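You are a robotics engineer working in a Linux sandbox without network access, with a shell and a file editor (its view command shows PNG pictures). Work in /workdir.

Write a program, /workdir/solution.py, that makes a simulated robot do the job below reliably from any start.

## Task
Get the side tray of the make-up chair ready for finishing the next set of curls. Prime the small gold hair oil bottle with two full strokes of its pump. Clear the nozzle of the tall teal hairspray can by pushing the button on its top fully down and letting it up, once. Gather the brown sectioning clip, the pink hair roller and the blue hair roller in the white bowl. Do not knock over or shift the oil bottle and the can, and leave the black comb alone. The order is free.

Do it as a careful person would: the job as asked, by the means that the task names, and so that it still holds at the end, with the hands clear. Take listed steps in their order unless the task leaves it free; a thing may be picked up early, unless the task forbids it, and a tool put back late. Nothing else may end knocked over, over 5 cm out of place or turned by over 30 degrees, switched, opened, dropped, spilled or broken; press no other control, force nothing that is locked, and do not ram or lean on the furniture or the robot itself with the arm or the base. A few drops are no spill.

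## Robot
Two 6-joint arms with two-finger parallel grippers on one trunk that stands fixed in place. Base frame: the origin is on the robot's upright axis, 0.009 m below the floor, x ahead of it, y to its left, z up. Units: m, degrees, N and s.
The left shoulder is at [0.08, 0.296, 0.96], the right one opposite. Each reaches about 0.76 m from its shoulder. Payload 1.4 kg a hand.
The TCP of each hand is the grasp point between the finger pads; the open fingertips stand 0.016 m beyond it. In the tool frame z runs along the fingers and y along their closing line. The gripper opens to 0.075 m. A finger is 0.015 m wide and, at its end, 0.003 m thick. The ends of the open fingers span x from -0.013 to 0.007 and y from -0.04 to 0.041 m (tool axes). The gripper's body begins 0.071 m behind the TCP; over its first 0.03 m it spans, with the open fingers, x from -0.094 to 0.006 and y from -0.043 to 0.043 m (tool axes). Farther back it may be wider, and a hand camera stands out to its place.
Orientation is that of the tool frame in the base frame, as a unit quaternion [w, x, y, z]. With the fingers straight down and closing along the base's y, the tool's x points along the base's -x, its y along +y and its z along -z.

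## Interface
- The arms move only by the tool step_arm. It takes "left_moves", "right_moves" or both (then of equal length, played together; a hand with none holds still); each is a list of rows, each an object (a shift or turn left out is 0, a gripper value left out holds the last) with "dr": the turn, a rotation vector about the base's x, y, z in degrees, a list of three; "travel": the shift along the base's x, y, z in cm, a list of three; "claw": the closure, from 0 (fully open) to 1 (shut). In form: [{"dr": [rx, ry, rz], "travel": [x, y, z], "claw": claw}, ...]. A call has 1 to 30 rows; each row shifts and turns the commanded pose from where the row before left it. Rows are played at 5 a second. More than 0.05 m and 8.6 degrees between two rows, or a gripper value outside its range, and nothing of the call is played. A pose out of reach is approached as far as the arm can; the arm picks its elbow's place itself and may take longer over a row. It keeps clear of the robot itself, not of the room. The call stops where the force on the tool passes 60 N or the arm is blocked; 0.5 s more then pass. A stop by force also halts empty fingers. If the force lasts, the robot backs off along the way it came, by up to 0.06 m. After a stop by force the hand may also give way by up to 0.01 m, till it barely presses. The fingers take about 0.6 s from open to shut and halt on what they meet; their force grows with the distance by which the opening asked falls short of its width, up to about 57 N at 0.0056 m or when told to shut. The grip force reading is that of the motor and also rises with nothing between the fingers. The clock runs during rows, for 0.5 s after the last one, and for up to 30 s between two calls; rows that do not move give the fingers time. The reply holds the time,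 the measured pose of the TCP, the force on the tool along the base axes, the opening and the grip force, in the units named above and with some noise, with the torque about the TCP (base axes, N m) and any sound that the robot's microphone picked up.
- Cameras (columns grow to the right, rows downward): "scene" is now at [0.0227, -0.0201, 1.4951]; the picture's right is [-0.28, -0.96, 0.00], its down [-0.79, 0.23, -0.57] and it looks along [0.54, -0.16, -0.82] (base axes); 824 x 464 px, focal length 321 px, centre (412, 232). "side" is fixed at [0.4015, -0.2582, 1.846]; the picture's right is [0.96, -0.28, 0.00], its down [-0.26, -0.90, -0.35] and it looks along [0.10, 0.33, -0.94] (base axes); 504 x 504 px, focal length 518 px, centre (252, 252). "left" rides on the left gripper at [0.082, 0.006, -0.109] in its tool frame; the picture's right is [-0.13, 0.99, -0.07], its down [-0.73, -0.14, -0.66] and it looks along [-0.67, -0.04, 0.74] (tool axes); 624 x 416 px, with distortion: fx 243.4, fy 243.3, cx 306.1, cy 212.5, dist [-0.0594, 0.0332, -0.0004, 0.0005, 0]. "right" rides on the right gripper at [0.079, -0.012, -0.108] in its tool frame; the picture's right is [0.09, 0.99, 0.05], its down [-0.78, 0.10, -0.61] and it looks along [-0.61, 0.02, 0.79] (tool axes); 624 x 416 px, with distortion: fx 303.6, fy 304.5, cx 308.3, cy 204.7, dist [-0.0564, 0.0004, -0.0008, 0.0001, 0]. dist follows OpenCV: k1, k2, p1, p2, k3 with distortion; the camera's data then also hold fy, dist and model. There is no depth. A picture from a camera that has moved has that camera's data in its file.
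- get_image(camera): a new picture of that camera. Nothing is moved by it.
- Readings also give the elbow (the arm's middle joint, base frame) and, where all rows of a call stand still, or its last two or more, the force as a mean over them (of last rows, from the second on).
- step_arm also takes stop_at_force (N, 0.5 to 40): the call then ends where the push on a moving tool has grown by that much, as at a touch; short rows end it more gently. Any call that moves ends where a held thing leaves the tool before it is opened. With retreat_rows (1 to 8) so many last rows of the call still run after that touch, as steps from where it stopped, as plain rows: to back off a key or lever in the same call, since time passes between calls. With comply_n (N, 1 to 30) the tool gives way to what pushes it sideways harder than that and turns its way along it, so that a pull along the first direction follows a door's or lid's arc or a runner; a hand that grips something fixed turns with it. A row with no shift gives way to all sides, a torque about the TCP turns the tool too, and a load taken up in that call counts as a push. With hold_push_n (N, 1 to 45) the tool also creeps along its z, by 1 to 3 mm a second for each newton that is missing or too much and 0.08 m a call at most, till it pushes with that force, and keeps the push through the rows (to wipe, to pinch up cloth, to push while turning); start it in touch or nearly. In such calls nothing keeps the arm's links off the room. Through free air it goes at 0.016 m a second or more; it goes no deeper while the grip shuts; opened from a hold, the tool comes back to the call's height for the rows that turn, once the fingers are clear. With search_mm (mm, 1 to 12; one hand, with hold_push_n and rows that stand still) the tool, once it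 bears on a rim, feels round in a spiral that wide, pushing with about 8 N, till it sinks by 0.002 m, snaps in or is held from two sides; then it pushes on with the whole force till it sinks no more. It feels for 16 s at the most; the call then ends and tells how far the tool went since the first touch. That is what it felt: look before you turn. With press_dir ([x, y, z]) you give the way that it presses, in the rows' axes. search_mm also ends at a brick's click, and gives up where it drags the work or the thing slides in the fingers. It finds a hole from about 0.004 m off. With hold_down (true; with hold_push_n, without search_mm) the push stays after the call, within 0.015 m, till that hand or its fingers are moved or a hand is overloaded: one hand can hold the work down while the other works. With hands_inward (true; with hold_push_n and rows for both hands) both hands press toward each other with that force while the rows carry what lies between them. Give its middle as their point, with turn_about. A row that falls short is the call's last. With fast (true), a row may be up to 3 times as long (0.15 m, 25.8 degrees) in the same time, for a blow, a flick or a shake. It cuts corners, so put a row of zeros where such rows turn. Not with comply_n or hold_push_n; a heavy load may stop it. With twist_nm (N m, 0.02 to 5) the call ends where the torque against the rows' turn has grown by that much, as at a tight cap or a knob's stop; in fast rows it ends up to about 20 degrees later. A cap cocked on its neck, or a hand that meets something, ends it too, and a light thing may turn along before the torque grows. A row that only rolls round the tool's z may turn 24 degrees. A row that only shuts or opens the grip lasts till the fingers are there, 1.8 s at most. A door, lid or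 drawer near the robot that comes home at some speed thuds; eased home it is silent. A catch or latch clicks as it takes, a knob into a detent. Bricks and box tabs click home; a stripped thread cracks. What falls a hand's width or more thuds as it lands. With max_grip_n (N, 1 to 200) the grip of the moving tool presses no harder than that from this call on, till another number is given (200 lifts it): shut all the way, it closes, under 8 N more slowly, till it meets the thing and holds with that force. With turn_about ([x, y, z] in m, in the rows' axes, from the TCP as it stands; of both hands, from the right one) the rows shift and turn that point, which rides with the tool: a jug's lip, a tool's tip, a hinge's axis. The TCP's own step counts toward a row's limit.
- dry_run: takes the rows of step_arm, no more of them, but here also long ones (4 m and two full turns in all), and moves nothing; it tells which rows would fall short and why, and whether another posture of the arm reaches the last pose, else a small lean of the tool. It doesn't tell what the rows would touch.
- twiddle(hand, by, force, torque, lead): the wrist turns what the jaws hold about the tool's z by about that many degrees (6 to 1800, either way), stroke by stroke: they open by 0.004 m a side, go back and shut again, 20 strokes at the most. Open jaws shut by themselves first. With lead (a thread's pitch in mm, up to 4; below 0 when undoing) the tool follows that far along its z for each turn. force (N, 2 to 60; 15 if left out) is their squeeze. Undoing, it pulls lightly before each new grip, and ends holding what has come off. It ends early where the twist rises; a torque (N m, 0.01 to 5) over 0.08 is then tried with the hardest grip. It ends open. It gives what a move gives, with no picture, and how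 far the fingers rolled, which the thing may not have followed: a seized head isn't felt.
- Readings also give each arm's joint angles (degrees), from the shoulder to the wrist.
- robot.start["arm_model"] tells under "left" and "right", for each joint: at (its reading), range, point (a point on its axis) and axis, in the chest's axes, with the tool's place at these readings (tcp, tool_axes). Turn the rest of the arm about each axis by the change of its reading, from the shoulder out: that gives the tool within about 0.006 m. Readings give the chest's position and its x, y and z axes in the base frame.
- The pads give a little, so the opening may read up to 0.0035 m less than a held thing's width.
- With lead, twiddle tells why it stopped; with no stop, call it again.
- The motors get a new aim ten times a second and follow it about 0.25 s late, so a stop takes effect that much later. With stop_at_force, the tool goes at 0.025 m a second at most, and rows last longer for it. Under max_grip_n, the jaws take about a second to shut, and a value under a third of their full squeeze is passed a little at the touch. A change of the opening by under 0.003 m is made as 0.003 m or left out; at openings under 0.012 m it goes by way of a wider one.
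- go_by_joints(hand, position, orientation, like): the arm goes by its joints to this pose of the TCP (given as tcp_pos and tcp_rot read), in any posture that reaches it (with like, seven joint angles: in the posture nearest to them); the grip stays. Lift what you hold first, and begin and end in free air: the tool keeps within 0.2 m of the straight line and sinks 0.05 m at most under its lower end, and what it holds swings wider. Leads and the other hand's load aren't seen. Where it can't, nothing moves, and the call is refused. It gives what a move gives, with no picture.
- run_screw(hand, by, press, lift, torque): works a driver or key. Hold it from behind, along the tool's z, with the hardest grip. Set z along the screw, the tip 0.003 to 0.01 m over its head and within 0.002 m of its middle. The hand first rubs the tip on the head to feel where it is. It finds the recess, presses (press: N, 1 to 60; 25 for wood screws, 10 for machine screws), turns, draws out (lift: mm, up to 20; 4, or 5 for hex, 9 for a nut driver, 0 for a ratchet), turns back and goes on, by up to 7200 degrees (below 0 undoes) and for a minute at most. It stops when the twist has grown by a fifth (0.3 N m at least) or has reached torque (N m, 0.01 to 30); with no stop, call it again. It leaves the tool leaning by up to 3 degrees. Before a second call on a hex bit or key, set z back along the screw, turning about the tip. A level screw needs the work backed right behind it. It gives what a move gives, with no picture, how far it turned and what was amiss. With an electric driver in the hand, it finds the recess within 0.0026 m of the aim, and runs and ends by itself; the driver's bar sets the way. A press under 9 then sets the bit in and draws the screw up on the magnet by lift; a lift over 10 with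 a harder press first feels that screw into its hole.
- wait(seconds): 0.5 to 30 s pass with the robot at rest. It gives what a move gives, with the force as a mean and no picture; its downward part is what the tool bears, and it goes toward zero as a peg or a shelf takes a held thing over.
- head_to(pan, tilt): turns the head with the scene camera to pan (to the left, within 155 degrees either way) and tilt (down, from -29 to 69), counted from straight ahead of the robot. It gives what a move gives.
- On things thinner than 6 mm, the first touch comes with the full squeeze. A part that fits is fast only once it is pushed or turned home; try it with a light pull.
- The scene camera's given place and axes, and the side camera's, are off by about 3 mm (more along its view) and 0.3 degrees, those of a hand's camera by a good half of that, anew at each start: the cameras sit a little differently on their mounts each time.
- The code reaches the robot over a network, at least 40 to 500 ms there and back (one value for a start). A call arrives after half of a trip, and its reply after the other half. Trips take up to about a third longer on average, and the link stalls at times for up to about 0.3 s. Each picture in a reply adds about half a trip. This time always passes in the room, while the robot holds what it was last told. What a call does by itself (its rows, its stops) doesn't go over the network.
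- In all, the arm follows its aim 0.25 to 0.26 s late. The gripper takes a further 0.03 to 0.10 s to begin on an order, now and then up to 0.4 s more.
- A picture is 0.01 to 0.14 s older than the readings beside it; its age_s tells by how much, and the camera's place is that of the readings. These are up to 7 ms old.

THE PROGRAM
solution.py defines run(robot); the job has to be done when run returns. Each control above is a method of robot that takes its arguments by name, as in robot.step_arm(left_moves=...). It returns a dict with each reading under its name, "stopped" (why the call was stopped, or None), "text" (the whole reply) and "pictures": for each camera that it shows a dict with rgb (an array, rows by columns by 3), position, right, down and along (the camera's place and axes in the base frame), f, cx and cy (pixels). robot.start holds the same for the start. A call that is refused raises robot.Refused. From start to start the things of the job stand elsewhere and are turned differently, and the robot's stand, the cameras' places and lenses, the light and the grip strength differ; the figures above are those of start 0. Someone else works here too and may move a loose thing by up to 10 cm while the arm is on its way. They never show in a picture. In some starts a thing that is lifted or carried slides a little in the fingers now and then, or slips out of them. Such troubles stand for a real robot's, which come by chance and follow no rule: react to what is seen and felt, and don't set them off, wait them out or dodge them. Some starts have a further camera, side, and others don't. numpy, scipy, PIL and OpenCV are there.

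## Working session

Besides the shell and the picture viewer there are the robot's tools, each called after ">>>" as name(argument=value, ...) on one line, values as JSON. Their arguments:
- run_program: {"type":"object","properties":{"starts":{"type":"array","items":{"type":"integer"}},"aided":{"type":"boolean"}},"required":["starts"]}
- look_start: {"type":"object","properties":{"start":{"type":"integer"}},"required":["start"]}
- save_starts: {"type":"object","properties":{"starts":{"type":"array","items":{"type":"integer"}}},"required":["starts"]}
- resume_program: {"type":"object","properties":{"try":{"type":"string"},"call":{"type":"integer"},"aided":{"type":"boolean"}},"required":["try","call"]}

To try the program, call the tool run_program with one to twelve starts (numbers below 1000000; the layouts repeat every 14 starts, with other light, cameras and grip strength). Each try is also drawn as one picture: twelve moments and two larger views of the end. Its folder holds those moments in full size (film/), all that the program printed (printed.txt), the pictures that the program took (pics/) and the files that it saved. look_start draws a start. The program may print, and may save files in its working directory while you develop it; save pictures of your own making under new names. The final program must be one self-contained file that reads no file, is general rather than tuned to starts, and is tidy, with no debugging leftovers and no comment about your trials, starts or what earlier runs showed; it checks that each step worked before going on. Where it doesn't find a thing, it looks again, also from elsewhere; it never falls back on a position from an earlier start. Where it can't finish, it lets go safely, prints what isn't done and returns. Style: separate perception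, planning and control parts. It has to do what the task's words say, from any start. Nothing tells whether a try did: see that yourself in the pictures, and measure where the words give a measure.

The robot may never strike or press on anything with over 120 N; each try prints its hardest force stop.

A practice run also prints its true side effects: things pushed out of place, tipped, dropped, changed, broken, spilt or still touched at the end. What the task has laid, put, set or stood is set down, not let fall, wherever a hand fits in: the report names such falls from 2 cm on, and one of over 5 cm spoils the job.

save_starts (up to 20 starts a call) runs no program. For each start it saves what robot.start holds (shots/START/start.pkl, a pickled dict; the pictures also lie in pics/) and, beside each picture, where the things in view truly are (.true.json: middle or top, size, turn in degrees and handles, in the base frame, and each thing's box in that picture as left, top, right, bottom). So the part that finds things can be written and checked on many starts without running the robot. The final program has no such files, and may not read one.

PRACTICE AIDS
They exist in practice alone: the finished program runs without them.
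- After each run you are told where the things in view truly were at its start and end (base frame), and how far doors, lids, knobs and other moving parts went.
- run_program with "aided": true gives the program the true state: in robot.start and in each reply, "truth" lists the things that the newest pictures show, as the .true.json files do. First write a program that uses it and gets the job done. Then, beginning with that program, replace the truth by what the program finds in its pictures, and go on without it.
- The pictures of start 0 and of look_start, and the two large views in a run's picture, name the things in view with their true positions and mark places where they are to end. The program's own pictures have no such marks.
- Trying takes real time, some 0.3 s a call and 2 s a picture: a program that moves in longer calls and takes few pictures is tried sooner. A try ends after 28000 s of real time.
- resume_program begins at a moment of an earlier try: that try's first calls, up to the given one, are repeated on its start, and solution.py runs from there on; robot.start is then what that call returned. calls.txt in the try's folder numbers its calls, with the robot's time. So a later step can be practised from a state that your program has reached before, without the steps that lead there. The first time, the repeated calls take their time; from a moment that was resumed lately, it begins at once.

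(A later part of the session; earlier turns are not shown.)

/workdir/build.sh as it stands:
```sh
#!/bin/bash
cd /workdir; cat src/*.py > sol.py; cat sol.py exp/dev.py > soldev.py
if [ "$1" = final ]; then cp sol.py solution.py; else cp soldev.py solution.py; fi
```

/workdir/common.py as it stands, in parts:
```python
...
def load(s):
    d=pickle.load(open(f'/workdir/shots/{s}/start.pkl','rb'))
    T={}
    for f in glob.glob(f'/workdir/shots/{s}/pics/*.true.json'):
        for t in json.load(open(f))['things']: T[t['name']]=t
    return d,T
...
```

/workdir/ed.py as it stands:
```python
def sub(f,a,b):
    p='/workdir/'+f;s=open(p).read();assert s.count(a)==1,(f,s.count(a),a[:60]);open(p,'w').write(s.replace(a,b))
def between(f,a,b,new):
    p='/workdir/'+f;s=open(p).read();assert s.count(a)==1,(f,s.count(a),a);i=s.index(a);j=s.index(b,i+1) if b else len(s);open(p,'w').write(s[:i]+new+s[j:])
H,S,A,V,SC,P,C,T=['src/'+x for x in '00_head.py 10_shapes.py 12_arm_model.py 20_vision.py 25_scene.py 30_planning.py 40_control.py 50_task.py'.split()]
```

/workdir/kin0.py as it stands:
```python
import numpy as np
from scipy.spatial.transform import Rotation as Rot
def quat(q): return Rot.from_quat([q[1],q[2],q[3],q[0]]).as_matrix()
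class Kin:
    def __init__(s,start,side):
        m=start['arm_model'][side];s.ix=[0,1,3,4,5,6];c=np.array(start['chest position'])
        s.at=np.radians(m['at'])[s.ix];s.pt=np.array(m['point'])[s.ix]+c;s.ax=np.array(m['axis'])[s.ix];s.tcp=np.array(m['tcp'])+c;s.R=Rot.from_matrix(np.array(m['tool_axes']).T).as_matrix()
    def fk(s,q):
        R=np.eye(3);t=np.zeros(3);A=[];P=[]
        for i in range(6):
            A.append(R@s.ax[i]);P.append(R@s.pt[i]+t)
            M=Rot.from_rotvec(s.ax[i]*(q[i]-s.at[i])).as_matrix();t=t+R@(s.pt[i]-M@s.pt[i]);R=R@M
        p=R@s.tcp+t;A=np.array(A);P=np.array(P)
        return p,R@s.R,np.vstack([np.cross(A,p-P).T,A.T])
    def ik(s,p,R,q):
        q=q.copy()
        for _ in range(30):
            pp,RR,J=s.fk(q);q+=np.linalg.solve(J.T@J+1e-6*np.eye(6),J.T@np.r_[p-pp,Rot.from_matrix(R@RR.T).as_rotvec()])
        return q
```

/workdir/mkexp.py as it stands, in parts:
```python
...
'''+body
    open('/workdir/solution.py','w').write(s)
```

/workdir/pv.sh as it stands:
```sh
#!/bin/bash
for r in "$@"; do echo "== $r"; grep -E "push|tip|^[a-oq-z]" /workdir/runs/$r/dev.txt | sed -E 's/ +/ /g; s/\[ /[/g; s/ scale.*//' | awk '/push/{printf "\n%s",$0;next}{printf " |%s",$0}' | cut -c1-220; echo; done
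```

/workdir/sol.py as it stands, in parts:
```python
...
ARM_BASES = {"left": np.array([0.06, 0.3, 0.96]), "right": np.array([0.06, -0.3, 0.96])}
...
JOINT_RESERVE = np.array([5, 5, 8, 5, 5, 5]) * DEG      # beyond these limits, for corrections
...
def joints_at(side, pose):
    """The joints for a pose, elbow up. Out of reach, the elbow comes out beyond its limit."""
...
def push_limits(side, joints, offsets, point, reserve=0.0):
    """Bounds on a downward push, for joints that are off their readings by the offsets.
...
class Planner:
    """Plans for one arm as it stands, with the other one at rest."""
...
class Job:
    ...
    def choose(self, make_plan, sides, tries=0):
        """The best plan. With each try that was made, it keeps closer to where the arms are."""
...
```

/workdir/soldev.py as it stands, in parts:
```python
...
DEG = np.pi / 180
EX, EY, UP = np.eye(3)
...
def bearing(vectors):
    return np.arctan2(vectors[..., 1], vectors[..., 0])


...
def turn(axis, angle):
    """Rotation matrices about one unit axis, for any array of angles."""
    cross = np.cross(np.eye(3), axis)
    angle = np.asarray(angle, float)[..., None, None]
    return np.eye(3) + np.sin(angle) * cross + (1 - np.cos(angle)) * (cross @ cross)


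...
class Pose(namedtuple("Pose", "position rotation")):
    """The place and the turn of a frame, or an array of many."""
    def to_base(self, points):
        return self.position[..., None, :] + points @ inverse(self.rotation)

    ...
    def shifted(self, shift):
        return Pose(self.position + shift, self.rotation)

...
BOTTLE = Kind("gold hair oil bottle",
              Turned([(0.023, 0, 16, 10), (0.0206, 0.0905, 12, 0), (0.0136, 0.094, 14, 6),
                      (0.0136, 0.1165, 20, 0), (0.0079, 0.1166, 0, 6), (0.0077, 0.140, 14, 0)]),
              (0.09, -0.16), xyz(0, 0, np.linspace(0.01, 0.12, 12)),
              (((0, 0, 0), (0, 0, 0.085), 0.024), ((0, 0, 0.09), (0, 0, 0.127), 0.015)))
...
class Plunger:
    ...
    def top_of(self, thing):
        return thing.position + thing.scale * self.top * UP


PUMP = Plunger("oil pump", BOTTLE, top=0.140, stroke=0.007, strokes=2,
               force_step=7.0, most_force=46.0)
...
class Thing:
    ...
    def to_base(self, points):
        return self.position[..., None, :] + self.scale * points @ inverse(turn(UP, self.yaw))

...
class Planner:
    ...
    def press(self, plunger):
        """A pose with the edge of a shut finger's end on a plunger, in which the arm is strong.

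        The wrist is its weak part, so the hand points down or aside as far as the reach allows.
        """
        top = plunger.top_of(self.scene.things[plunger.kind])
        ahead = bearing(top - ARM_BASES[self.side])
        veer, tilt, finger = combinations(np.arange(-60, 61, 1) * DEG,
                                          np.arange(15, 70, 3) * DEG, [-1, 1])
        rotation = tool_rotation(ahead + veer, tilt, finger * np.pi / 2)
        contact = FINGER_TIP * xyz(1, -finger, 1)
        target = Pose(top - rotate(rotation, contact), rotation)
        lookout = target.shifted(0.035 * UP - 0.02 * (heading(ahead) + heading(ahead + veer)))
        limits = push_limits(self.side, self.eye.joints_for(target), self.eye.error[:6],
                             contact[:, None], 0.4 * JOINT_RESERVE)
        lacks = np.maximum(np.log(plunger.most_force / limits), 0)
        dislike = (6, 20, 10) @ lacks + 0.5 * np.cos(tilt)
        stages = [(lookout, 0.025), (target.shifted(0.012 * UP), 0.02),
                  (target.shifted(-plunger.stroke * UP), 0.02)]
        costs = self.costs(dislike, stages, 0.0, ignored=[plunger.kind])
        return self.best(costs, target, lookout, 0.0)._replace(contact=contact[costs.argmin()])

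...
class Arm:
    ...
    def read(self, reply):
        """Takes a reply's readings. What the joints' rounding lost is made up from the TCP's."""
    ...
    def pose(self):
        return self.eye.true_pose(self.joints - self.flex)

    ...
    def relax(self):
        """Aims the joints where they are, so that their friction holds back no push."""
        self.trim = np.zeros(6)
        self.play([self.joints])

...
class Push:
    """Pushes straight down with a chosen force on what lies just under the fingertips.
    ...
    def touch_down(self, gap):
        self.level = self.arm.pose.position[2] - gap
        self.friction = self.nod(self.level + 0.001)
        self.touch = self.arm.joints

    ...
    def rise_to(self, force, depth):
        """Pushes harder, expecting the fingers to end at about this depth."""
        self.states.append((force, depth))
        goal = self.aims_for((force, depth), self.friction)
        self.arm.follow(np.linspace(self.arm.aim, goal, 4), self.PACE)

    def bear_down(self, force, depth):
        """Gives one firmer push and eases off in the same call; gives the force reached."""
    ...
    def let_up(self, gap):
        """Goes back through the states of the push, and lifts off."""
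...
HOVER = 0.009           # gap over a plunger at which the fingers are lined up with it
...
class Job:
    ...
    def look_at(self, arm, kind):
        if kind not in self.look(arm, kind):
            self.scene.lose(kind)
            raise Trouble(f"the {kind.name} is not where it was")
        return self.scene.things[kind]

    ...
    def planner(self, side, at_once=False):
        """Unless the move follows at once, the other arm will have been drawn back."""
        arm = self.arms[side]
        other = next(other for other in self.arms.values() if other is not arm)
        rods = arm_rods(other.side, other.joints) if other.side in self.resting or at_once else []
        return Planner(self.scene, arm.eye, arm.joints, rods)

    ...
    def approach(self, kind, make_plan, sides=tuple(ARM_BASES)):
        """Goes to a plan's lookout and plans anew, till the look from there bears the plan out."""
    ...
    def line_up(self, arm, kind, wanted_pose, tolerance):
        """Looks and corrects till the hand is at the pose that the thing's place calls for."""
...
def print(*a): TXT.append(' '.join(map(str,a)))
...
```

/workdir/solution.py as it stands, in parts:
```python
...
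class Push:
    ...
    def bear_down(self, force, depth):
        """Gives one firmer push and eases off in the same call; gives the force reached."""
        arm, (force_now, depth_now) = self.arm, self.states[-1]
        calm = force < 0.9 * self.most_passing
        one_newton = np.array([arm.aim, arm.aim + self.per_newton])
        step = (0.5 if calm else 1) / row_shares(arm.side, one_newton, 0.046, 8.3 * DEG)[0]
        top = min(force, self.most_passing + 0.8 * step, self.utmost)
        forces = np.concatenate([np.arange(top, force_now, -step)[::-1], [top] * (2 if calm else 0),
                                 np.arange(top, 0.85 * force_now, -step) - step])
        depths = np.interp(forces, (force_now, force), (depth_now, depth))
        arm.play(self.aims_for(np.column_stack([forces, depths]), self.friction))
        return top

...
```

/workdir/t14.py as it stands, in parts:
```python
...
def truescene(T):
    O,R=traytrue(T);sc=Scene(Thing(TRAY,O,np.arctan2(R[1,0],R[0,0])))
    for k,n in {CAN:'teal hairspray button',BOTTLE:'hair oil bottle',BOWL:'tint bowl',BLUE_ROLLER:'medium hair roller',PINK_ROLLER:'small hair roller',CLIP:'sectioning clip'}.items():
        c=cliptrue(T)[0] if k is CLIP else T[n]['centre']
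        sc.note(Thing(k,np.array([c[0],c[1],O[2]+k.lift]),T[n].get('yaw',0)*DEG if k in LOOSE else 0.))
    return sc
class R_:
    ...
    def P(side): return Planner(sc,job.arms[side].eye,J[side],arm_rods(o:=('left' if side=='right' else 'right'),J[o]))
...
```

>>> resume_program(try="031_start42", call=40, aided=true)

```text
start 42: the program ran to its end; ended at 104 s after 7 calls; force stops 0; side effects: hair oil tipped; hair oil was pushed out of place; picture: runs/032_start42/film.png
truly, at the start (base frame, m): oil pump middle [0.682, -0.103, 0.908], slid to -0.0 (shut 0.0, open 0.007); teal hairspray button middle [0.703, -0.042, 1.014], slid to -0.0 (shut 0.0, open 0.003); sectioning clip middle [0.514, 0.134, 0.784], turned 90.0 degrees; tint bowl middle [0.579, 0.017, 0.808], turned 97.0 degrees; small hair roller middle [0.475, 0.063, 0.791], turned 97.0 degrees; medium hair roller middle [0.419, 0.121, 0.795], turned 97.0 degrees; brown clip jaw middle [0.525, 0.135, 0.784], turned to -0.0 degrees (shut 0.0, open 32.0); tail comb middle [0.632, 0.129, 0.779], turned 137.0 degrees; hair oil bottle middle [0.68, -0.105, 0.836], turned 127.0 degrees; firm hold hairspray can middle [0.703, -0.042, 0.891], turned 69.0 degrees
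truly, at the end (base frame, m): oil pump middle [0.64, -0.113, 0.803], slid to -0.0 (shut 0.0, open 0.007); teal hairspray button middle [0.703, -0.042, 1.014], slid to -0.0 (shut 0.0, open 0.003); sectioning clip middle [0.514, 0.134, 0.784], turned 90.0 degrees; tint bowl middle [0.579, 0.017, 0.808], turned 97.0 degrees; small hair roller middle [0.475, 0.063, 0.791], turned 97.0 degrees; medium hair roller middle [0.419, 0.121, 0.795], turned 97.0 degrees; firm hold hairspray can middle [0.703, -0.042, 0.891], turned 69.0 degrees; hair oil bottle middle [0.71, -0.103, 0.8], turned 99.0 degrees; tail comb middle [0.632, 0.129, 0.779], turned 137.0 degrees; brown clip jaw middle [0.525, 0.135, 0.784], turned to -0.0 degrees (shut 0.0, open 32.0)
truly, parts that move: oil pump slides from 0 (shut) to 7 (open) mm: -0 at the start, -0 to 2.9 on the way, -0 at the end; teal hairspray button slides from 0 (shut) to 3 (open) mm: -0 at the start, -0 to -0 on the way, -0 at the end; brown clip jaw turns from 0 (shut) to 32 (open) degrees: -0 at the start, -0 to -0 on the way, -0 at the end
 87.7 0.170/25.0 tip [ 677.9 -101.6  921.6] [-0.05, 1.25, 20.1] 0.0017 [0.681, -0.103, 0.836] 0
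open 0.0043 89.4 0.172/25.1 tip [ 678.  -101.1  923.6] [0.41, 0.23, 20.4] 0.0021 [0.68, -0.103, 0.836] 0
0.0059 94.5 0.186/26.1 tip [675.7 -99.4 939.7] [1.23, 0.19, -0.83] -0.0 [0.681, -0.104, 0.837] 3
0.0059 96.2 0.187/25.8 tip [ 678.3 -101.3  940.9] [6.35, 0.21, -1.23] -0.0 [0.71, -0.103, 0.8] 90
0.0059 97.9 0.194/26.8 tip [ 679.3 -101.1  947.5] [-2.04, 0.51, -2.36] -0.0 [0.71, -0.103, 0.8] 90
0.0059 99.6 0.208/28.4 tip [ 679.4 -101.   963. ] [4.98, 0.4, -0.99] -0.0 [0.71, -0.103, 0.8] 90
0.0059 101.3 0.210/28.7 tip [ 677.4 -100.7  965.5] [3.23, 0.28, -1.5] -0.0 [0.71, -0.103, 0.8] 90
0.0059 103.8 0.228/29.8 tip [ 649.9 -125.1  990.3] [8.51, 0.29, -0.79] -0.0 [0.71, -0.103, 0.8] 90
```

```bash
cd /workdir && cat > exp/lock.py <<'E'
import sys
body='''
CFG=%s
class Done(Exception): pass
def work(self,plunger):
    if plunger is not PUMP: raise Done
    tilt,F,N=CFG['tilt'],CFG['F'],CFG['N']
    arm, plan = self.approach(plunger.kind, lambda planner: planner.press(plunger))
    R=plan.target.rotation;rnd=np.random.default_rng(int(REC.start['right_tcp_pos'][0]*1e4))
    H=turn(UP,bearing(R[:,2]));off=np.zeros(3)
    over=lambda th:Pose(plunger.top_of(th)+HOVER*UP-R@plan.contact+H@off,R)
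    self.line_up(arm,BOTTLE,lambda s:over(s).shifted(.35*(plan.lookout.position-plan.target.position)),.004)
    print('tilt %%.0f'%%(np.arccos(-R[2,2])/DEG),(arm.joints/DEG).round(),'grip',REC.last[arm.side+'_finger_force'])
    for n in range(N):
        off=np.array(CFG['offs'][n%%len(CFG['offs'])]+(0,))/1000
        self.line_up(arm,BOTTLE,over,.002)
        arm.relax();p=Push(arm,plan.contact)
        o=lambda th:(arm.pose.to_base(plan.contact[None])[0]-plunger.top_of(th))
        p.touch_down(o(self.scene.things[BOTTLE])[2])
        p.rise_to(min(p.most_lasting,F-5),.004);t=o(self.look_at(arm,BOTTLE))@H*1000;l0=arm.aim-arm.joints
        top=p.bear_down(F,.007);l1=arm.aim-arm.joints;now=REC.T['oil pump']['now']
        t2=o(self.look_at(arm,BOTTLE))@H*1000
        p.let_up(HOVER);b=REC.T['hair oil bottle']
        print(f's{n} F{top:.0f}',t[:2].round(1),t2[:2].round(1),'pen %%.1f roll %%.2f %%.2f'%%(-t2[2]-now*1000,l0[5]/l0[4],l1[5]/l1[4]),'tilt',b['tilt'])
        if b['tilt']>2: raise Done
    raise Done
Job.work=work
_do=Job.do
def do(s):
    try:_do(s)
    except Done: pass
Job.do=do;Job.undone=lambda s:[]
'''%sys.argv[1]
s=open('/workdir/soldev.py').read()
cfg=eval(sys.argv[1])
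s=s.replace('np.arange(15, 70, 3) * DEG, [-1, 1])',f"np.arange(15, {cfg['tilt']+1}, 3) * DEG, [-1, 1])")
open('/workdir/solution.py','w').write(s+body)
E
python exp/lock.py "dict(tilt=69,F=41,N=10,offs=[(-2,0),(0,-2),(0,0),(2,0),(0,2)])"
```

```text
(no output)
```

>>> run_program(starts=[42,43,28], aided=true)

```text
start 42: the program ran to its end; ended at 65 s after 26 calls; force stops 0; side effects: hair oil was pushed out of place; hair oil pump was pressed out of turn; hair oil pump is still touched; hair oil pump was not taken as far as it goes; picture: runs/033_start42/film.png
truly, at the start (base frame, m): oil pump middle [0.682, -0.103, 0.908], slid to -0.0 (shut 0.0, open 0.007); teal hairspray button middle [0.703, -0.042, 1.014], slid to -0.0 (shut 0.0, open 0.003); sectioning clip middle [0.514, 0.134, 0.784], turned 90.0 degrees; tint bowl middle [0.579, 0.017, 0.808], turned 97.0 degrees; small hair roller middle [0.475, 0.063, 0.791], turned 97.0 degrees; medium hair roller middle [0.419, 0.121, 0.795], turned 97.0 degrees; brown clip jaw middle [0.525, 0.135, 0.784], turned to -0.0 degrees (shut 0.0, open 32.0); tail comb middle [0.632, 0.129, 0.779], turned 137.0 degrees; hair oil bottle middle [0.68, -0.105, 0.836], turned 127.0 degrees; firm hold hairspray can middle [0.703, -0.042, 0.891], turned 69.0 degrees
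truly, at the end (base frame, m): oil pump middle [0.684, -0.105, 0.92], slid to -0.0 (shut 0.0, open 0.007); teal hairspray button middle [0.703, -0.042, 1.014], slid to -0.0 (shut 0.0, open 0.003); sectioning clip middle [0.514, 0.134, 0.784], turned 90.0 degrees; tint bowl middle [0.579, 0.017, 0.808], turned 97.0 degrees; small hair roller middle [0.475, 0.063, 0.791], turned 97.0 degrees; medium hair roller middle [0.419, 0.121, 0.795], turned 97.0 degrees; firm hold hairspray can middle [0.703, -0.042, 0.891], turned 69.0 degrees; hair oil bottle middle [0.703, -0.105, 0.851], turned 126.0 degrees; tail comb middle [0.632, 0.129, 0.779], turned 137.0 degrees; brown clip jaw middle [0.525, 0.135, 0.784], turned to -0.0 degrees (shut 0.0, open 32.0)
truly, parts that move: oil pump slides from 0 (shut) to 7 (open) mm: -0 at the start, -0 to 2.5 on the way, -0 at the end; teal hairspray button slides from 0 (shut) to 3 (open) mm: -0 at the start, -0 to -0 on the way, -0 at the end; brown clip jaw turns from 0 (shut) to 32 (open) degrees: -0 at the start, -0 to -0 on the way, -0 at the end
tilt 69 [  2.  66.  42.  19. -52.  61.] grip 25.3
s0 F41 [-1.4  1.6] [-1.3  1.6] pen 1.1 roll -0.36 -0.51 tilt 17
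The tray is ready.

start 43: the program ran to its end; ended at 193 s after 91 calls; force stops 0; side effects: spilled 4 ml or g; hair oil pump is still touched; picture: runs/033_start43/film.png
truly, at the start (base frame, m): oil pump middle [0.659, -0.279, 0.907], slid to -0.0 (shut 0.0, open 0.007); teal hairspray button middle [0.68, -0.218, 1.014], slid to -0.0 (shut 0.0, open 0.003); sectioning clip middle [0.491, -0.01, 0.783], turned 142.0 degrees; tint bowl middle [0.556, -0.159, 0.807], turned 97.0 degrees; small hair roller middle [0.452, -0.113, 0.79], turned 97.0 degrees; medium hair roller middle [0.396, -0.054, 0.794], turned 97.0 degrees; hair oil bottle middle [0.657, -0.281, 0.836], turned 127.0 degrees; firm hold hairspray can middle [0.68, -0.218, 0.89], turned 69.0 degrees; brown clip jaw middle [0.497, 0.0, 0.783], turned to -0.0 degrees (shut 0.0, open 32.0); tail comb middle [0.61, -0.047, 0.779], turned 137.0 degrees
truly, at the end (base frame, m): oil pump middle [0.658, -0.279, 0.915], slid to -0.0 (shut 0.0, open 0.007); teal hairspray button middle [0.68, -0.218, 1.014], slid to -0.0 (shut 0.0, open 0.003); sectioning clip middle [0.491, -0.01, 0.783], turned 142.0 degrees; tint bowl middle [0.556, -0.159, 0.807], turned 97.0 degrees; small hair roller middle [0.452, -0.113, 0.79], turned 97.0 degrees; medium hair roller middle [0.396, -0.054, 0.794], turned 97.0 degrees; firm hold hairspray can middle [0.68, -0.218, 0.89], turned 69.0 degrees; hair oil bottle middle [0.663, -0.273, 0.844], turned 126.0 degrees; tail comb middle [0.61, -0.047, 0.779], turned 137.0 degrees; brown clip jaw middle [0.497, 0.0, 0.783], turned to -0.0 degrees (shut 0.0, open 32.0)
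truly, parts that move: oil pump slides from 0 (shut) to 7 (open) mm: -0 at the start, -0 to 7 on the way, -0 at the end; teal hairspray button slides from 0 (shut) to 3 (open) mm: -0 at the start, -0 to -0 on the way, -0 at the end; brown clip jaw turns from 0 (shut) to 32 (open) degrees: -0 at the start, -0 to -0 on the way, -0 at the end
tilt 69 [-15.  52.  68.  10. -56.  51.] grip 0.1
s0 F41 [-2.5  0.3] [-2.7  0.4] pen 0.1 roll -0.36 -0.37 tilt 0
s1 F41 [-0.1 -1.1] [-0.2 -1.2] pen -0.0 roll -0.39 -0.37 tilt 0
s2 F41 [-0.7 -0.7] [-0.9 -0.5] pen -0.0 roll -0.39 -0.37 tilt 0
s3 F41 [ 2.2 -2.3] [ 2.  -2.1] pen 0.4 roll -0.39 -0.34 tilt 8
The tray is ready.

start 28: the program ran to its end; ended at 221 s after 100 calls; force stops 0; side effects: spilled 5 ml or g; hair oil pump is still touched; picture: runs/033_start28/film.png
truly, at the start (base frame, m): oil pump middle [0.682, -0.103, 0.908], slid to -0.0 (shut 0.0, open 0.007); teal hairspray button middle [0.703, -0.042, 1.014], slid to -0.0 (shut 0.0, open 0.003); sectioning clip middle [0.514, 0.134, 0.784], turned 90.0 degrees; tint bowl middle [0.579, 0.017, 0.808], turned 97.0 degrees; small hair roller middle [0.475, 0.063, 0.791], turned 97.0 degrees; medium hair roller middle [0.419, 0.121, 0.795], turned 97.0 degrees; brown clip jaw middle [0.525, 0.135, 0.784], turned to -0.0 degrees (shut 0.0, open 32.0); tail comb middle [0.632, 0.129, 0.779], turned 137.0 degrees; hair oil bottle middle [0.68, -0.105, 0.836], turned 127.0 degrees; firm hold hairspray can middle [0.703, -0.042, 0.891], turned 69.0 degrees
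truly, at the end (base frame, m): oil pump middle [0.69, -0.106, 0.918], slid to -0.0 (shut 0.0, open 0.007); teal hairspray button middle [0.703, -0.041, 1.014], slid to -0.0 (shut 0.0, open 0.003); sectioning clip middle [0.514, 0.134, 0.784], turned 90.0 degrees; tint bowl middle [0.579, 0.017, 0.808], turned 97.0 degrees; small hair roller middle [0.475, 0.063, 0.791], turned 97.0 degrees; medium hair roller middle [0.419, 0.121, 0.795], turned 97.0 degrees; firm hold hairspray can middle [0.703, -0.041, 0.891], turned 69.0 degrees; hair oil bottle middle [0.693, -0.098, 0.848], turned 120.0 degrees; tail comb middle [0.632, 0.129, 0.779], turned 137.0 degrees; brown clip jaw middle [0.525, 0.135, 0.784], turned to -0.0 degrees (shut 0.0, open 32.0)
truly, parts that move: oil pump slides from 0 (shut) to 7 (open) mm: -0 at the start, -0 to 7 on the way, -0 at the end; teal hairspray button slides from 0 (shut) to 3 (open) mm: -0 at the start, -0 to -0 on the way, -0 at the end; brown clip jaw turns from 0 (shut) to 32 (open) degrees: -0 at the start, -0 to -0 on the way, -0 at the end
tilt 69 [  2.  66.  41.  20. -53.  60.] grip 0.0
s0 F41 [-1.9  1. ] [-1.8  1. ] pen -0.2 roll -0.39 -0.39 tilt 0
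work: stopped in row 11 (right hand): the arm was blocked (hand on something outside); the commanded pose is now the measured one
tilt 69 [  2.  66.  42.  17. -51.  63.] grip 0.1
s0 F41 [-0.9 -0.1] [-0.8 -0.2] pen -0.1 roll -0.43 -0.39 tilt 0
s1 F41 [ 0.5 -1.9] [ 0.6 -2. ] pen 0.5 roll -0.42 -0.38 tilt 8
The tray is ready.
```

```bash
cd /workdir && cat > t42.py <<'E'
from t14 import *
import sol,re
src=open('sol.py').read()
for s in (0,1,2,11):
  d,T=load(s);out=f'{s}'
  for tl in (45,51,57,63,69,75,81):
    g={};exec(src.replace('np.arange(15, 70, 3) * DEG, [-1, 1])',f'np.array([{tl}]) * DEG, [-1, 1])'),g)
    sol.Planner.press=types.FunctionType(g['Planner'].press.__code__,vars(sol)) if (types:=__import__('types')) else 0
    job=Job(R_(d));job.scene=truescene(T)
    try:p=job.choose(lambda P:P.press(PUMP),ARM_BASES)
    except Trouble: print(s,tl,'-');continue
    q=joints_at(p.side,p.target)
    print(s,f'{p.side[0]} c{p.cost:.1f} t{tl} F %.0f %.0f %.0f '%tuple(push_limits(p.side,q,0.,p.contact,JOINT_RESERVE))+str((q/DEG).round().astype(int).tolist()))
E
OMP_NUM_THREADS=1 python t42.py; ./pv.sh 033_start28 | cut -c1-130 | head -14
```

```text
0 r c10.5 t45 F 20 36 56 [8, 63, 36, 41, -21, 68]
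0 r c9.2 t51 F 20 38 66 [6, 63, 38, 35, -30, 62]
0 r c7.6 t57 F 21 42 76 [5, 67, 36, 32, -39, 58]
0 r c6.2 t63 F 22 45 88 [3, 69, 35, 28, -47, 57]
0 r c5.2 t69 F 22 46 98 [2, 70, 39, 18, -53, 59]
0 r c4.8 t75 F 23 47 94 [2, 72, 40, 8, -59, 63]
0 r c4.5 t81 F 25 48 89 [1, 74, 43, -6, -64, 71]
1 r c4.3 t45 F 25 46 76 [-10, 60, 40, 48, -33, 49]
1 r c4.6 t51 F 24 47 90 [-11, 52, 58, 31, -37, 53]
1 r c4.7 t57 F 24 46 101 [-12, 51, 66, 20, -42, 55]
1 r c4.5 t63 F 24 46 115 [-14, 52, 68, 13, -48, 56]
1 r c4.3 t69 F 25 46 135 [-15, 54, 68, 6, -55, 56]
1 r c3.9 t75 F 27 47 133 [-16, 60, 63, 4, -64, 57]
1 r c3.5 t81 F 30 56 123 [-16, 64, 61, -6, -71, 63]
2 r c17.7 t45 F 16 28 47 [17, 64, 35, 35, 0, 90]
2 r c16.2 t51 F 16 29 56 [13, 66, 37, 29, -16, 77]
2 r c14.9 t57 F 17 31 64 [11, 69, 35, 24, -27, 71]
2 r c13.9 t63 F 18 32 74 [9, 71, 36, 18, -35, 69]
2 r c12.8 t69 F 19 34 83 [8, 74, 34, 11, -43, 69]
2 r c12.1 t75 F 19 34 79 [7, 76, 36, 1, -48, 72]
2 r c11.5 t81 F 20 36 71 [6, 80, 33, -9, -53, 78]
11 r c4.2 t45 F 25 46 89 [0, 55, 51, 42, -34, 48]
11 r c4.5 t51 F 24 46 98 [-1, 49, 65, 27, -37, 53]
11 r c4.5 t57 F 24 46 108 [-2, 48, 72, 17, -42, 55]
11 r c4.5 t63 F 25 46 122 [-3, 49, 75, 9, -48, 55]
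11 r c4.1 t69 F 26 46 143 [-4, 52, 74, 3, -56, 56]
11 r c3.7 t75 F 28 46 141 [-5, 58, 69, 0, -64, 56]
11 r c3.3 t81 F 31 58 133 [-6, 61, 69, -13, -70, 64]
== 033_start28
 | tip [-12.4 5.1 11.8] | tip [-11.4 4.7 20. ] |tilt 69 [2. 66. 41. 20. -53. 60.] grip 0.0 | tip [-1.3 0.5 7.3]
 #23 push 0.0/22,46 F [-11.7, -0.2, 0.73] lag [-0. 0.7 0.1 -0.2 0. 0.1] [(-0.0, [0.68, -0.105, 0.917])]
 #24 push 22.3/22,46 F [-0.59, 0.14, 22.83] lag [0.1 10.6 4.6 14.3 12.8 -4.9] [(0.007, [0.68, -0.105, 0.91])] | tip [-1.9 1. -7. ]
 #26 push 41.0*41.00/22,46 F [1.28, -0.49, 18.29] lag [0. 8.2 4.2 12.2 11.1 -4.3] [(0.007, [0.68, -0.104, 0.91])] | tip [-1.8 1. -
 #30 push 0.0/22,46 F [11.05, 0.13, -1.32] lag [0.1 -0.4 -1.3 0.8 0.3 -0.1] [(-0.0, [0.68, -0.104, 0.917])] |s0 F41 [-1.9 1. ] [-1
 #36 push 0.0/22,46 F [-0.18, -0.34, 0.92] lag [0.1 1.5 -1.6 1.3 0.1 -0.2] [(-0.0, [0.68, -0.104, 0.917])]
 #37 push 22.1/22,46 F [-0.19, -0.2, 23.86] lag [0.1 10.5 6.2 13.1 12.9 -5.1] [(0.007, [0.68, -0.104, 0.91])] | tip [-0.1 -1.4 -7.
 #62 push 0.0/22,43 F [-7.05, -0.15, 1.39] lag [-0. 1.3 -0.8 0.1 -0. -0. ] [(-0.0, [0.688, -0.105, 0.917])]
 #63 push 21.6/22,43 F [0.34, 0.04, 22.39] lag [-0. 10.1 5.9 14.8 12. -5.1] [(0.007, [0.688, -0.105, 0.91])] | tip [-0.9 -0.1 -7.1
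 #65 push 41.0*41.00/22,43 F [-1.08, 0.11, 16.75] lag [0.1 6.4 7.1 9.9 9.6 -3.7] [(0.007, [0.688, -0.105, 0.91])] | tip [-0.8 -0.2
 #73 push 0.0/22,43 F [-5.29, -0.16, -1.72] lag [0. -0.8 -0.6 0.1 0. 0.1] [(-0.0, [0.688, -0.105, 0.917])] |s0 F41 [-0.9 -0.1] [-0
 #89 push 0.0/21,42 F [-7.32, -0.92, 1.02] lag [0. 0.9 -0.3 0.1 -0. -0.3] [(-0.0, [0.688, -0.105, 0.917])]
 #90 push 21.5/21,42 F [-3.5, -0.38, 22.43] lag [0.1 9.6 6.7 13.4 11.8 -4.9] [(0.007, [0.688, -0.105, 0.91])] | tip [0.5 -1.9 -7.1
```

```bash
cd /workdir && python - <<'E'
from ed import *
sub(C,'calm = force < 0.9 * self.most_passing','calm = force < 0.82 * self.most_passing')
E
./build.sh; python exp/lock.py "dict(tilt=57,F=43,N=8,offs=[(0,-2),(-2,1),(2,0),(0,2)])"; sed -i 's/np.arange(15, 58, 3) \* DEG/np.array([57]) * DEG/' solution.py
```

```text
(no output)
```

>>> run_program(starts=[42,43], aided=true)

```text
start 42: the program ran to its end; ended at 154 s after 77 calls; force stops 1, the hardest at 224 N; side effects: none; picture: runs/034_start42/film.png
truly, at the start (base frame, m): oil pump middle [0.682, -0.103, 0.908], slid to -0.0 (shut 0.0, open 0.007); teal hairspray button middle [0.703, -0.042, 1.014], slid to -0.0 (shut 0.0, open 0.003); sectioning clip middle [0.514, 0.134, 0.784], turned 90.0 degrees; tint bowl middle [0.579, 0.017, 0.808], turned 97.0 degrees; small hair roller middle [0.475, 0.063, 0.791], turned 97.0 degrees; medium hair roller middle [0.419, 0.121, 0.795], turned 97.0 degrees; brown clip jaw middle [0.525, 0.135, 0.784], turned to -0.0 degrees (shut 0.0, open 32.0); tail comb middle [0.632, 0.129, 0.779], turned 137.0 degrees; hair oil bottle middle [0.68, -0.105, 0.836], turned 127.0 degrees; firm hold hairspray can middle [0.703, -0.042, 0.891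], turned 69.0 degrees
truly, at the end (base frame, m): oil pump middle [0.71, -0.095, 0.908], slid to -0.0 (shut 0.0, open 0.007); teal hairspray button middle [0.705, -0.034, 1.014], slid to -0.0 (shut 0.0, open 0.003); sectioning clip middle [0.515, 0.136, 0.784], turned 90.0 degrees; tint bowl middle [0.58, 0.019, 0.808], turned 97.0 degrees; small hair roller middle [0.473, 0.065, 0.791], turned 97.0 degrees; medium hair roller middle [0.417, 0.123, 0.795], turned 97.0 degrees; firm hold hairspray can middle [0.705, -0.034, 0.891], turned 71.0 degrees; hair oil bottle middle [0.708, -0.096, 0.836], turned 106.0 degrees; tail comb middle [0.633, 0.13, 0.779], turned 137.0 degrees; brown clip jaw middle [0.526, 0.137, 0.784], turned to -0.0 degrees (shut 0.0, open 32.0)
truly, parts that move: oil pump slides from 0 (shut) to 7 (open) mm: -0 at the start, -0 to 2.5 on the way, -0 at the end; teal hairspray button slides from 0 (shut) to 3 (open) mm: -0 at the start, -0 to -0 on the way, -0 at the end; brown clip jaw turns from 0 (shut) to 32 (open) degrees: -0 at the start, -0 to -0 on the way, -0 at the end
tilt 57 [  4.  61.  41.  32. -38.  60.] grip 25.3
s0 F43 [ 0.4 -1.7] [ 0.4 -1.8] pen 1.1 roll -0.37 -0.32 tilt 0
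work: stopped in row 7 (right hand): the force on the tool passed its limit at 224 N (the readings are from after the stop); the commanded pose is now the measu
work: the gold hair oil bottle is not where it was
work: the gold hair oil bottle is not where it was
work: the gold hair oil bottle is not where it was
work: the gold hair oil bottle is not where it was
work: the gold hair oil bottle is not where it was
The tray is ready.

start 43: the program ran to its end; ended at 73 s after 34 calls; force stops 0; side effects: hair oil pump was pressed out of turn; hair oil pump is still touched; hair oil pump was not taken as far as it goes; picture: runs/034_start43/film.png
truly, at the start (base frame, m): oil pump middle [0.659, -0.279, 0.907], slid to -0.0 (shut 0.0, open 0.007); teal hairspray button middle [0.68, -0.218, 1.014], slid to -0.0 (shut 0.0, open 0.003); sectioning clip middle [0.491, -0.01, 0.783], turned 142.0 degrees; tint bowl middle [0.556, -0.159, 0.807], turned 97.0 degrees; small hair roller middle [0.452, -0.113, 0.79], turned 97.0 degrees; medium hair roller middle [0.396, -0.054, 0.794], turned 97.0 degrees; hair oil bottle middle [0.657, -0.281, 0.836], turned 127.0 degrees; firm hold hairspray can middle [0.68, -0.218, 0.89], turned 69.0 degrees; brown clip jaw middle [0.497, 0.0, 0.783], turned to -0.0 degrees (shut 0.0, open 32.0); tail comb middle [0.61, -0.047, 0.779], turned 137.0 degrees
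truly, at the end (base frame, m): oil pump middle [0.657, -0.28, 0.918], slid to -0.0 (shut 0.0, open 0.007); teal hairspray button middle [0.68, -0.218, 1.014], slid to -0.0 (shut 0.0, open 0.003); sectioning clip middle [0.491, -0.01, 0.783], turned 142.0 degrees; tint bowl middle [0.556, -0.159, 0.807], turned 97.0 degrees; small hair roller middle [0.452, -0.113, 0.79], turned 97.0 degrees; medium hair roller middle [0.396, -0.054, 0.794], turned 97.0 degrees; firm hold hairspray can middle [0.68, -0.218, 0.89], turned 69.0 degrees; hair oil bottle middle [0.662, -0.274, 0.848], turned 126.0 degrees; tail comb middle [0.61, -0.047, 0.779], turned 137.0 degrees; brown clip jaw middle [0.497, 0.0, 0.783], turned to -0.0 degrees (shut 0.0, open 32.0)
truly, parts that move: oil pump slides from 0 (shut) to 7 (open) mm: -0 at the start, -0 to 7 on the way, -0 at the end; teal hairspray button slides from 0 (shut) to 3 (open) mm: -0 at the start, -0 to -0 on the way, -0 at the end; brown clip jaw turns from 0 (shut) to 32 (open) degrees: -0 at the start, -0 to -0 on the way, -0 at the end
tilt 57 [-13.  49.  63.  26. -43.  49.] grip 0.0
s0 F43 [-0.8 -0.4] [-0.6 -0.4] pen 0.3 roll -0.34 -0.31 tilt 8
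The tray is ready.
```

```bash
cd /workdir && ./build.sh && wc -l src/*.py && cat src/40_control.py
```

```text
  128 src/00_head.py
  229 src/10_shapes.py
  160 src/12_arm_model.py
  333 src/20_vision.py
  193 src/25_scene.py
  228 src/30_planning.py
  208 src/40_control.py
  334 src/50_task.py
 1813 total
# ======================================================================================
# Control
# ======================================================================================

GRIP_FORCE = 14.0
ROWS_PER_CALL = 30
MOST_TRIM = 2.5 * DEG
SHOULDER = np.eye(6)[1]


def tool_steps(side, path):
    """The tool's shifts and turns from each posture of a path to the next."""
    poses = pose_at(side, path)
    return (np.diff(poses.position, axis=0),
            rotation_vector(poses.rotation[1:] @ inverse(poses.rotation[:-1])))


def row_shares(side, path, longest_shift, longest_turn):
    """How many rows each step of a path takes."""
    shifts, turns = tool_steps(side, path)
    return np.maximum(norm(shifts) / longest_shift, norm(turns) / longest_turn)


class Arm:
    """Moves one arm. Poses are true ones, as its camera has located the hand."""

    def __init__(self, robot, side):
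        self.robot, self.side = robot, side
        self.read(robot.start)
        self.aim = self.joints
        self.trim = np.zeros(6)     # what has to be added to an aim to overcome the friction
        self.held = None
        self.eye = HandEye(side, self.joints, self.opening,
                           robot.start["pictures"].get(side) or self.picture())

    def read(self, reply):
        """Takes a reply's readings. What the joints' rounding lost is made up from the TCP's."""
        side = self.side
        self.angles = reply[f"{side}_joint angles"]
        joints = (np.delete(self.angles, 2) - (0, 0, 0, 0, 90, 0)) * DEG
        if side == "left":
            joints *= (-1, 1, 1, 1, -1, -1)
        rotation = Rotation.from_quat(np.roll(reply[f"{side}_tcp_rot"], -1)).as_matrix()
        self.joints = joints_near(side, joints, Pose(np.array(reply[f"{side}_tcp_pos"]), rotation))
        self.opening = reply[f"{side}_grip_width"]

    @property
    def flex(self):
        return FLEX * (self.aim - self.joints)

    @property
    def pose(self):
        return self.eye.true_pose(self.joints - self.flex)

    def picture(self):
        return self.robot.get_image(camera=self.side)["pictures"][self.side]

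    def view(self):
        view = View(self.picture())
        self.joints = joints_near(self.side, self.joints, self.eye.read_pose(view))
        return self.eye.take(view, self.joints - self.flex, self.opening, load_balls(self.held))

    def send(self, aims, opening=None):
        """One call that goes through these joint aims."""
        rows = [{"travel": (100 * shift).round(5).tolist(), "dr": (twist / DEG).round(5).tolist()}
                for shift, twist in zip(*tool_steps(self.side, np.vstack([self.aim, aims])))]
        if opening is not None:
            rows[0]["claw"] = float(np.clip(1 - opening / FULL_OPENING, 0, 1))
        reply = self.robot.step_arm(**{f"{self.side}_moves": rows}, max_grip_n=GRIP_FORCE)
        self.read(reply)
        self.aim = aims[-1]
        if reply["stopped"] or "out of reach" in reply["text"]:
            self.back_off()
            raise Trouble(reply["stopped"] or "a pose was out of reach")

    def back_off(self):
        """Raises the hand to a pose that is given outright, so that its aim is known again."""
        aim = within_range(self.joints - 6 * DEG * SHOULDER)
        pose = pose_at(self.side, aim)
        self.aim, self.trim = self.joints, np.zeros(6)
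        self.read(self.robot.go_by_joints(
            hand=self.side, position=pose.position.tolist(), like=list(self.angles),
            orientation=np.roll(Rotation.from_matrix(pose.rotation).as_quat(), 1).tolist()))
        self.aim = aim

    def play(self, aims, opening=None, still=2):
        """Goes through the joint aims, one for each row, and stays for some rows."""
        aims = np.vstack([*aims, *[aims[-1]] * still])
        for first in range(0, len(aims), ROWS_PER_CALL):
            self.send(aims[first:first + ROWS_PER_CALL], opening)

    def follow(self, path, pace, opening=None):
        """Eases along a path of joint aims; pace is the longest shift in a row."""
        marks = np.append(0, np.cumsum(row_shares(self.side, path, pace, 7.5 * DEG) + 1e-9))
        time = np.linspace(0, 1, int(1.5 * marks[-1]) + 3)[1:]
        places = marks[-1] * time ** 2 * (3 - 2 * time)
        self.play(np.column_stack([np.interp(places, marks, joint) for joint in path.T]), opening)

    def travel(self, path, opening=None):
        self.trim = np.zeros(6)
        self.follow(np.vstack([self.aim, path[1:]]), 0.025 if self.held else 0.04, opening)

    def line_to(self, pose):
        """The joint aims along a straight line to a nearby pose."""
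        begin = self.eye.true_pose(self.aim - self.trim)
        shares = np.linspace(0.1, 1, 10)[:, None]
        path = self.eye.joints_for(Pose(
            begin.position + shares * (pose.position - begin.position),
            Rotation.from_rotvec(shares * turn_between(begin, pose)).as_matrix() @ begin.rotation))
        return within_range(path + self.trim)

    def slide(self, pose, pace=0.012):
        self.follow(np.vstack([self.aim, self.line_to(pose)]), pace)

    def settle(self, pose, tolerance=0.0015, corrections=4):
        """Slides to a pose and makes up for what the soft joints fall short by."""
        self.slide(pose)
        for _ in range(corrections):
            if norm(pose.position - self.pose.position) < tolerance:
                return
            trim = self.trim + within_range(self.eye.joints_for(pose)) - self.joints + self.flex
            self.trim = trim / max(np.abs(trim).max() / MOST_TRIM, 1)
            self.slide(pose)

    def relax(self):
        """Aims the joints where they are, so that their friction holds back no push."""
        self.trim = np.zeros(6)
        self.play([self.joints])

    def lift(self, height):
        pose, self.trim = self.pose, np.zeros(6)
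        self.slide(pose.shifted(height * UP), pace=0.015)

    def set_opening(self, opening):
        self.play([self.aim], opening, still=3)


class Push:
    """Pushes straight down with a chosen force on what lies just under the fingertips.

    The joints are springs, so each is aimed beyond its place in step with its lever. The push
    then has no sideways part that would tip a bottle. The shoulder alone, which moves the hand
    plumb, follows what gives way; it is aimed farther by what its friction takes.
    """

    PACE = 0.016

    def __init__(self, arm, contact):
        self.arm = arm
        joints = arm.joints + arm.eye.error[:6]
        self.per_newton = (1 + FLEX) * trail_per_newton(arm.side, joints, contact)
        self.per_metre = SHOULDER / -levers(arm.side, joints, contact)[1, 2]
        self.most_lasting, self.most_passing, self.utmost = push_limits(
            arm.side, arm.joints, arm.eye.error[:6], contact, 0.9 * JOINT_RESERVE)
        self.friction = np.zeros(6)
        self.touch, self.level = arm.joints, arm.pose.position[2]
        self.states = [(0.0, 0.0)]      # force and depth below the touch, for each step made

    def nod(self, height):
        """Brings the hand to a height by the shoulder; gives what the friction took."""
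        arm = self.arm
        way = np.sign(arm.pose.position[2] - height)
        aim = arm.aim + (arm.joints + way * 0.3 * DEG - arm.aim) * SHOULDER
        for _ in range(8):
            aim = aim + (arm.pose.position[2] - height) * self.per_metre
            arm.play(np.linspace(arm.aim, aim, 4)[1:])
            if way * (arm.pose.position[2] - height) < 0.0012:
                break
        return way * np.clip(way * (arm.aim - arm.joints), 0, 1.6 * DEG) * SHOULDER

    def touch_down(self, gap):
        self.level = self.arm.pose.position[2] - gap
        self.friction = self.nod(self.level + 0.001)
        self.touch = self.arm.joints

    def aims_for(self, states, friction):
        return self.touch + np.array(states) @ (self.per_newton, self.per_metre) + friction

    def rise_to(self, force, depth):
        """Pushes harder, expecting the fingers to end at about this depth."""
        self.states.append((force, depth))
        goal = self.aims_for((force, depth), self.friction)
        self.arm.follow(np.linspace(self.arm.aim, goal, 4), self.PACE)

    def bear_down(self, force, depth):
        """Gives one firmer push and eases off in the same call; gives the force reached."""
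        arm, (force_now, depth_now) = self.arm, self.states[-1]
        calm = force < 0.82 * self.most_passing
        one_newton = np.array([arm.aim, arm.aim + self.per_newton])
        step = (0.5 if calm else 1) / row_shares(arm.side, one_newton, 0.046, 8.3 * DEG)[0]
        top = min(force, self.most_passing + 0.8 * step, self.utmost)
        forces = np.concatenate([np.arange(top, force_now, -step)[::-1], [top] * (2 if calm else 0),
                                 np.arange(top, 0.85 * force_now, -step) - step])
        depths = np.interp(forces, (force_now, force), (depth_now, depth))
        arm.play(self.aims_for(np.column_stack([forces, depths]), self.friction))
        return top

    def let_up(self, gap):
        """Goes back through the states of the push, and lifts off."""
        arm = self.arm
        if len(self.states) > 1 and arm.pose.position[2] < self.level + gap:
            aims = self.aims_for(self.states[-2::-1], -self.friction)
            arm.follow(np.vstack([arm.aim, aims]), self.PACE)
        if arm.pose.position[2] < self.level + gap:
            self.nod(self.level + gap)
        arm.trim = np.clip(arm.aim - arm.joints, -MOST_TRIM, MOST_TRIM)
```

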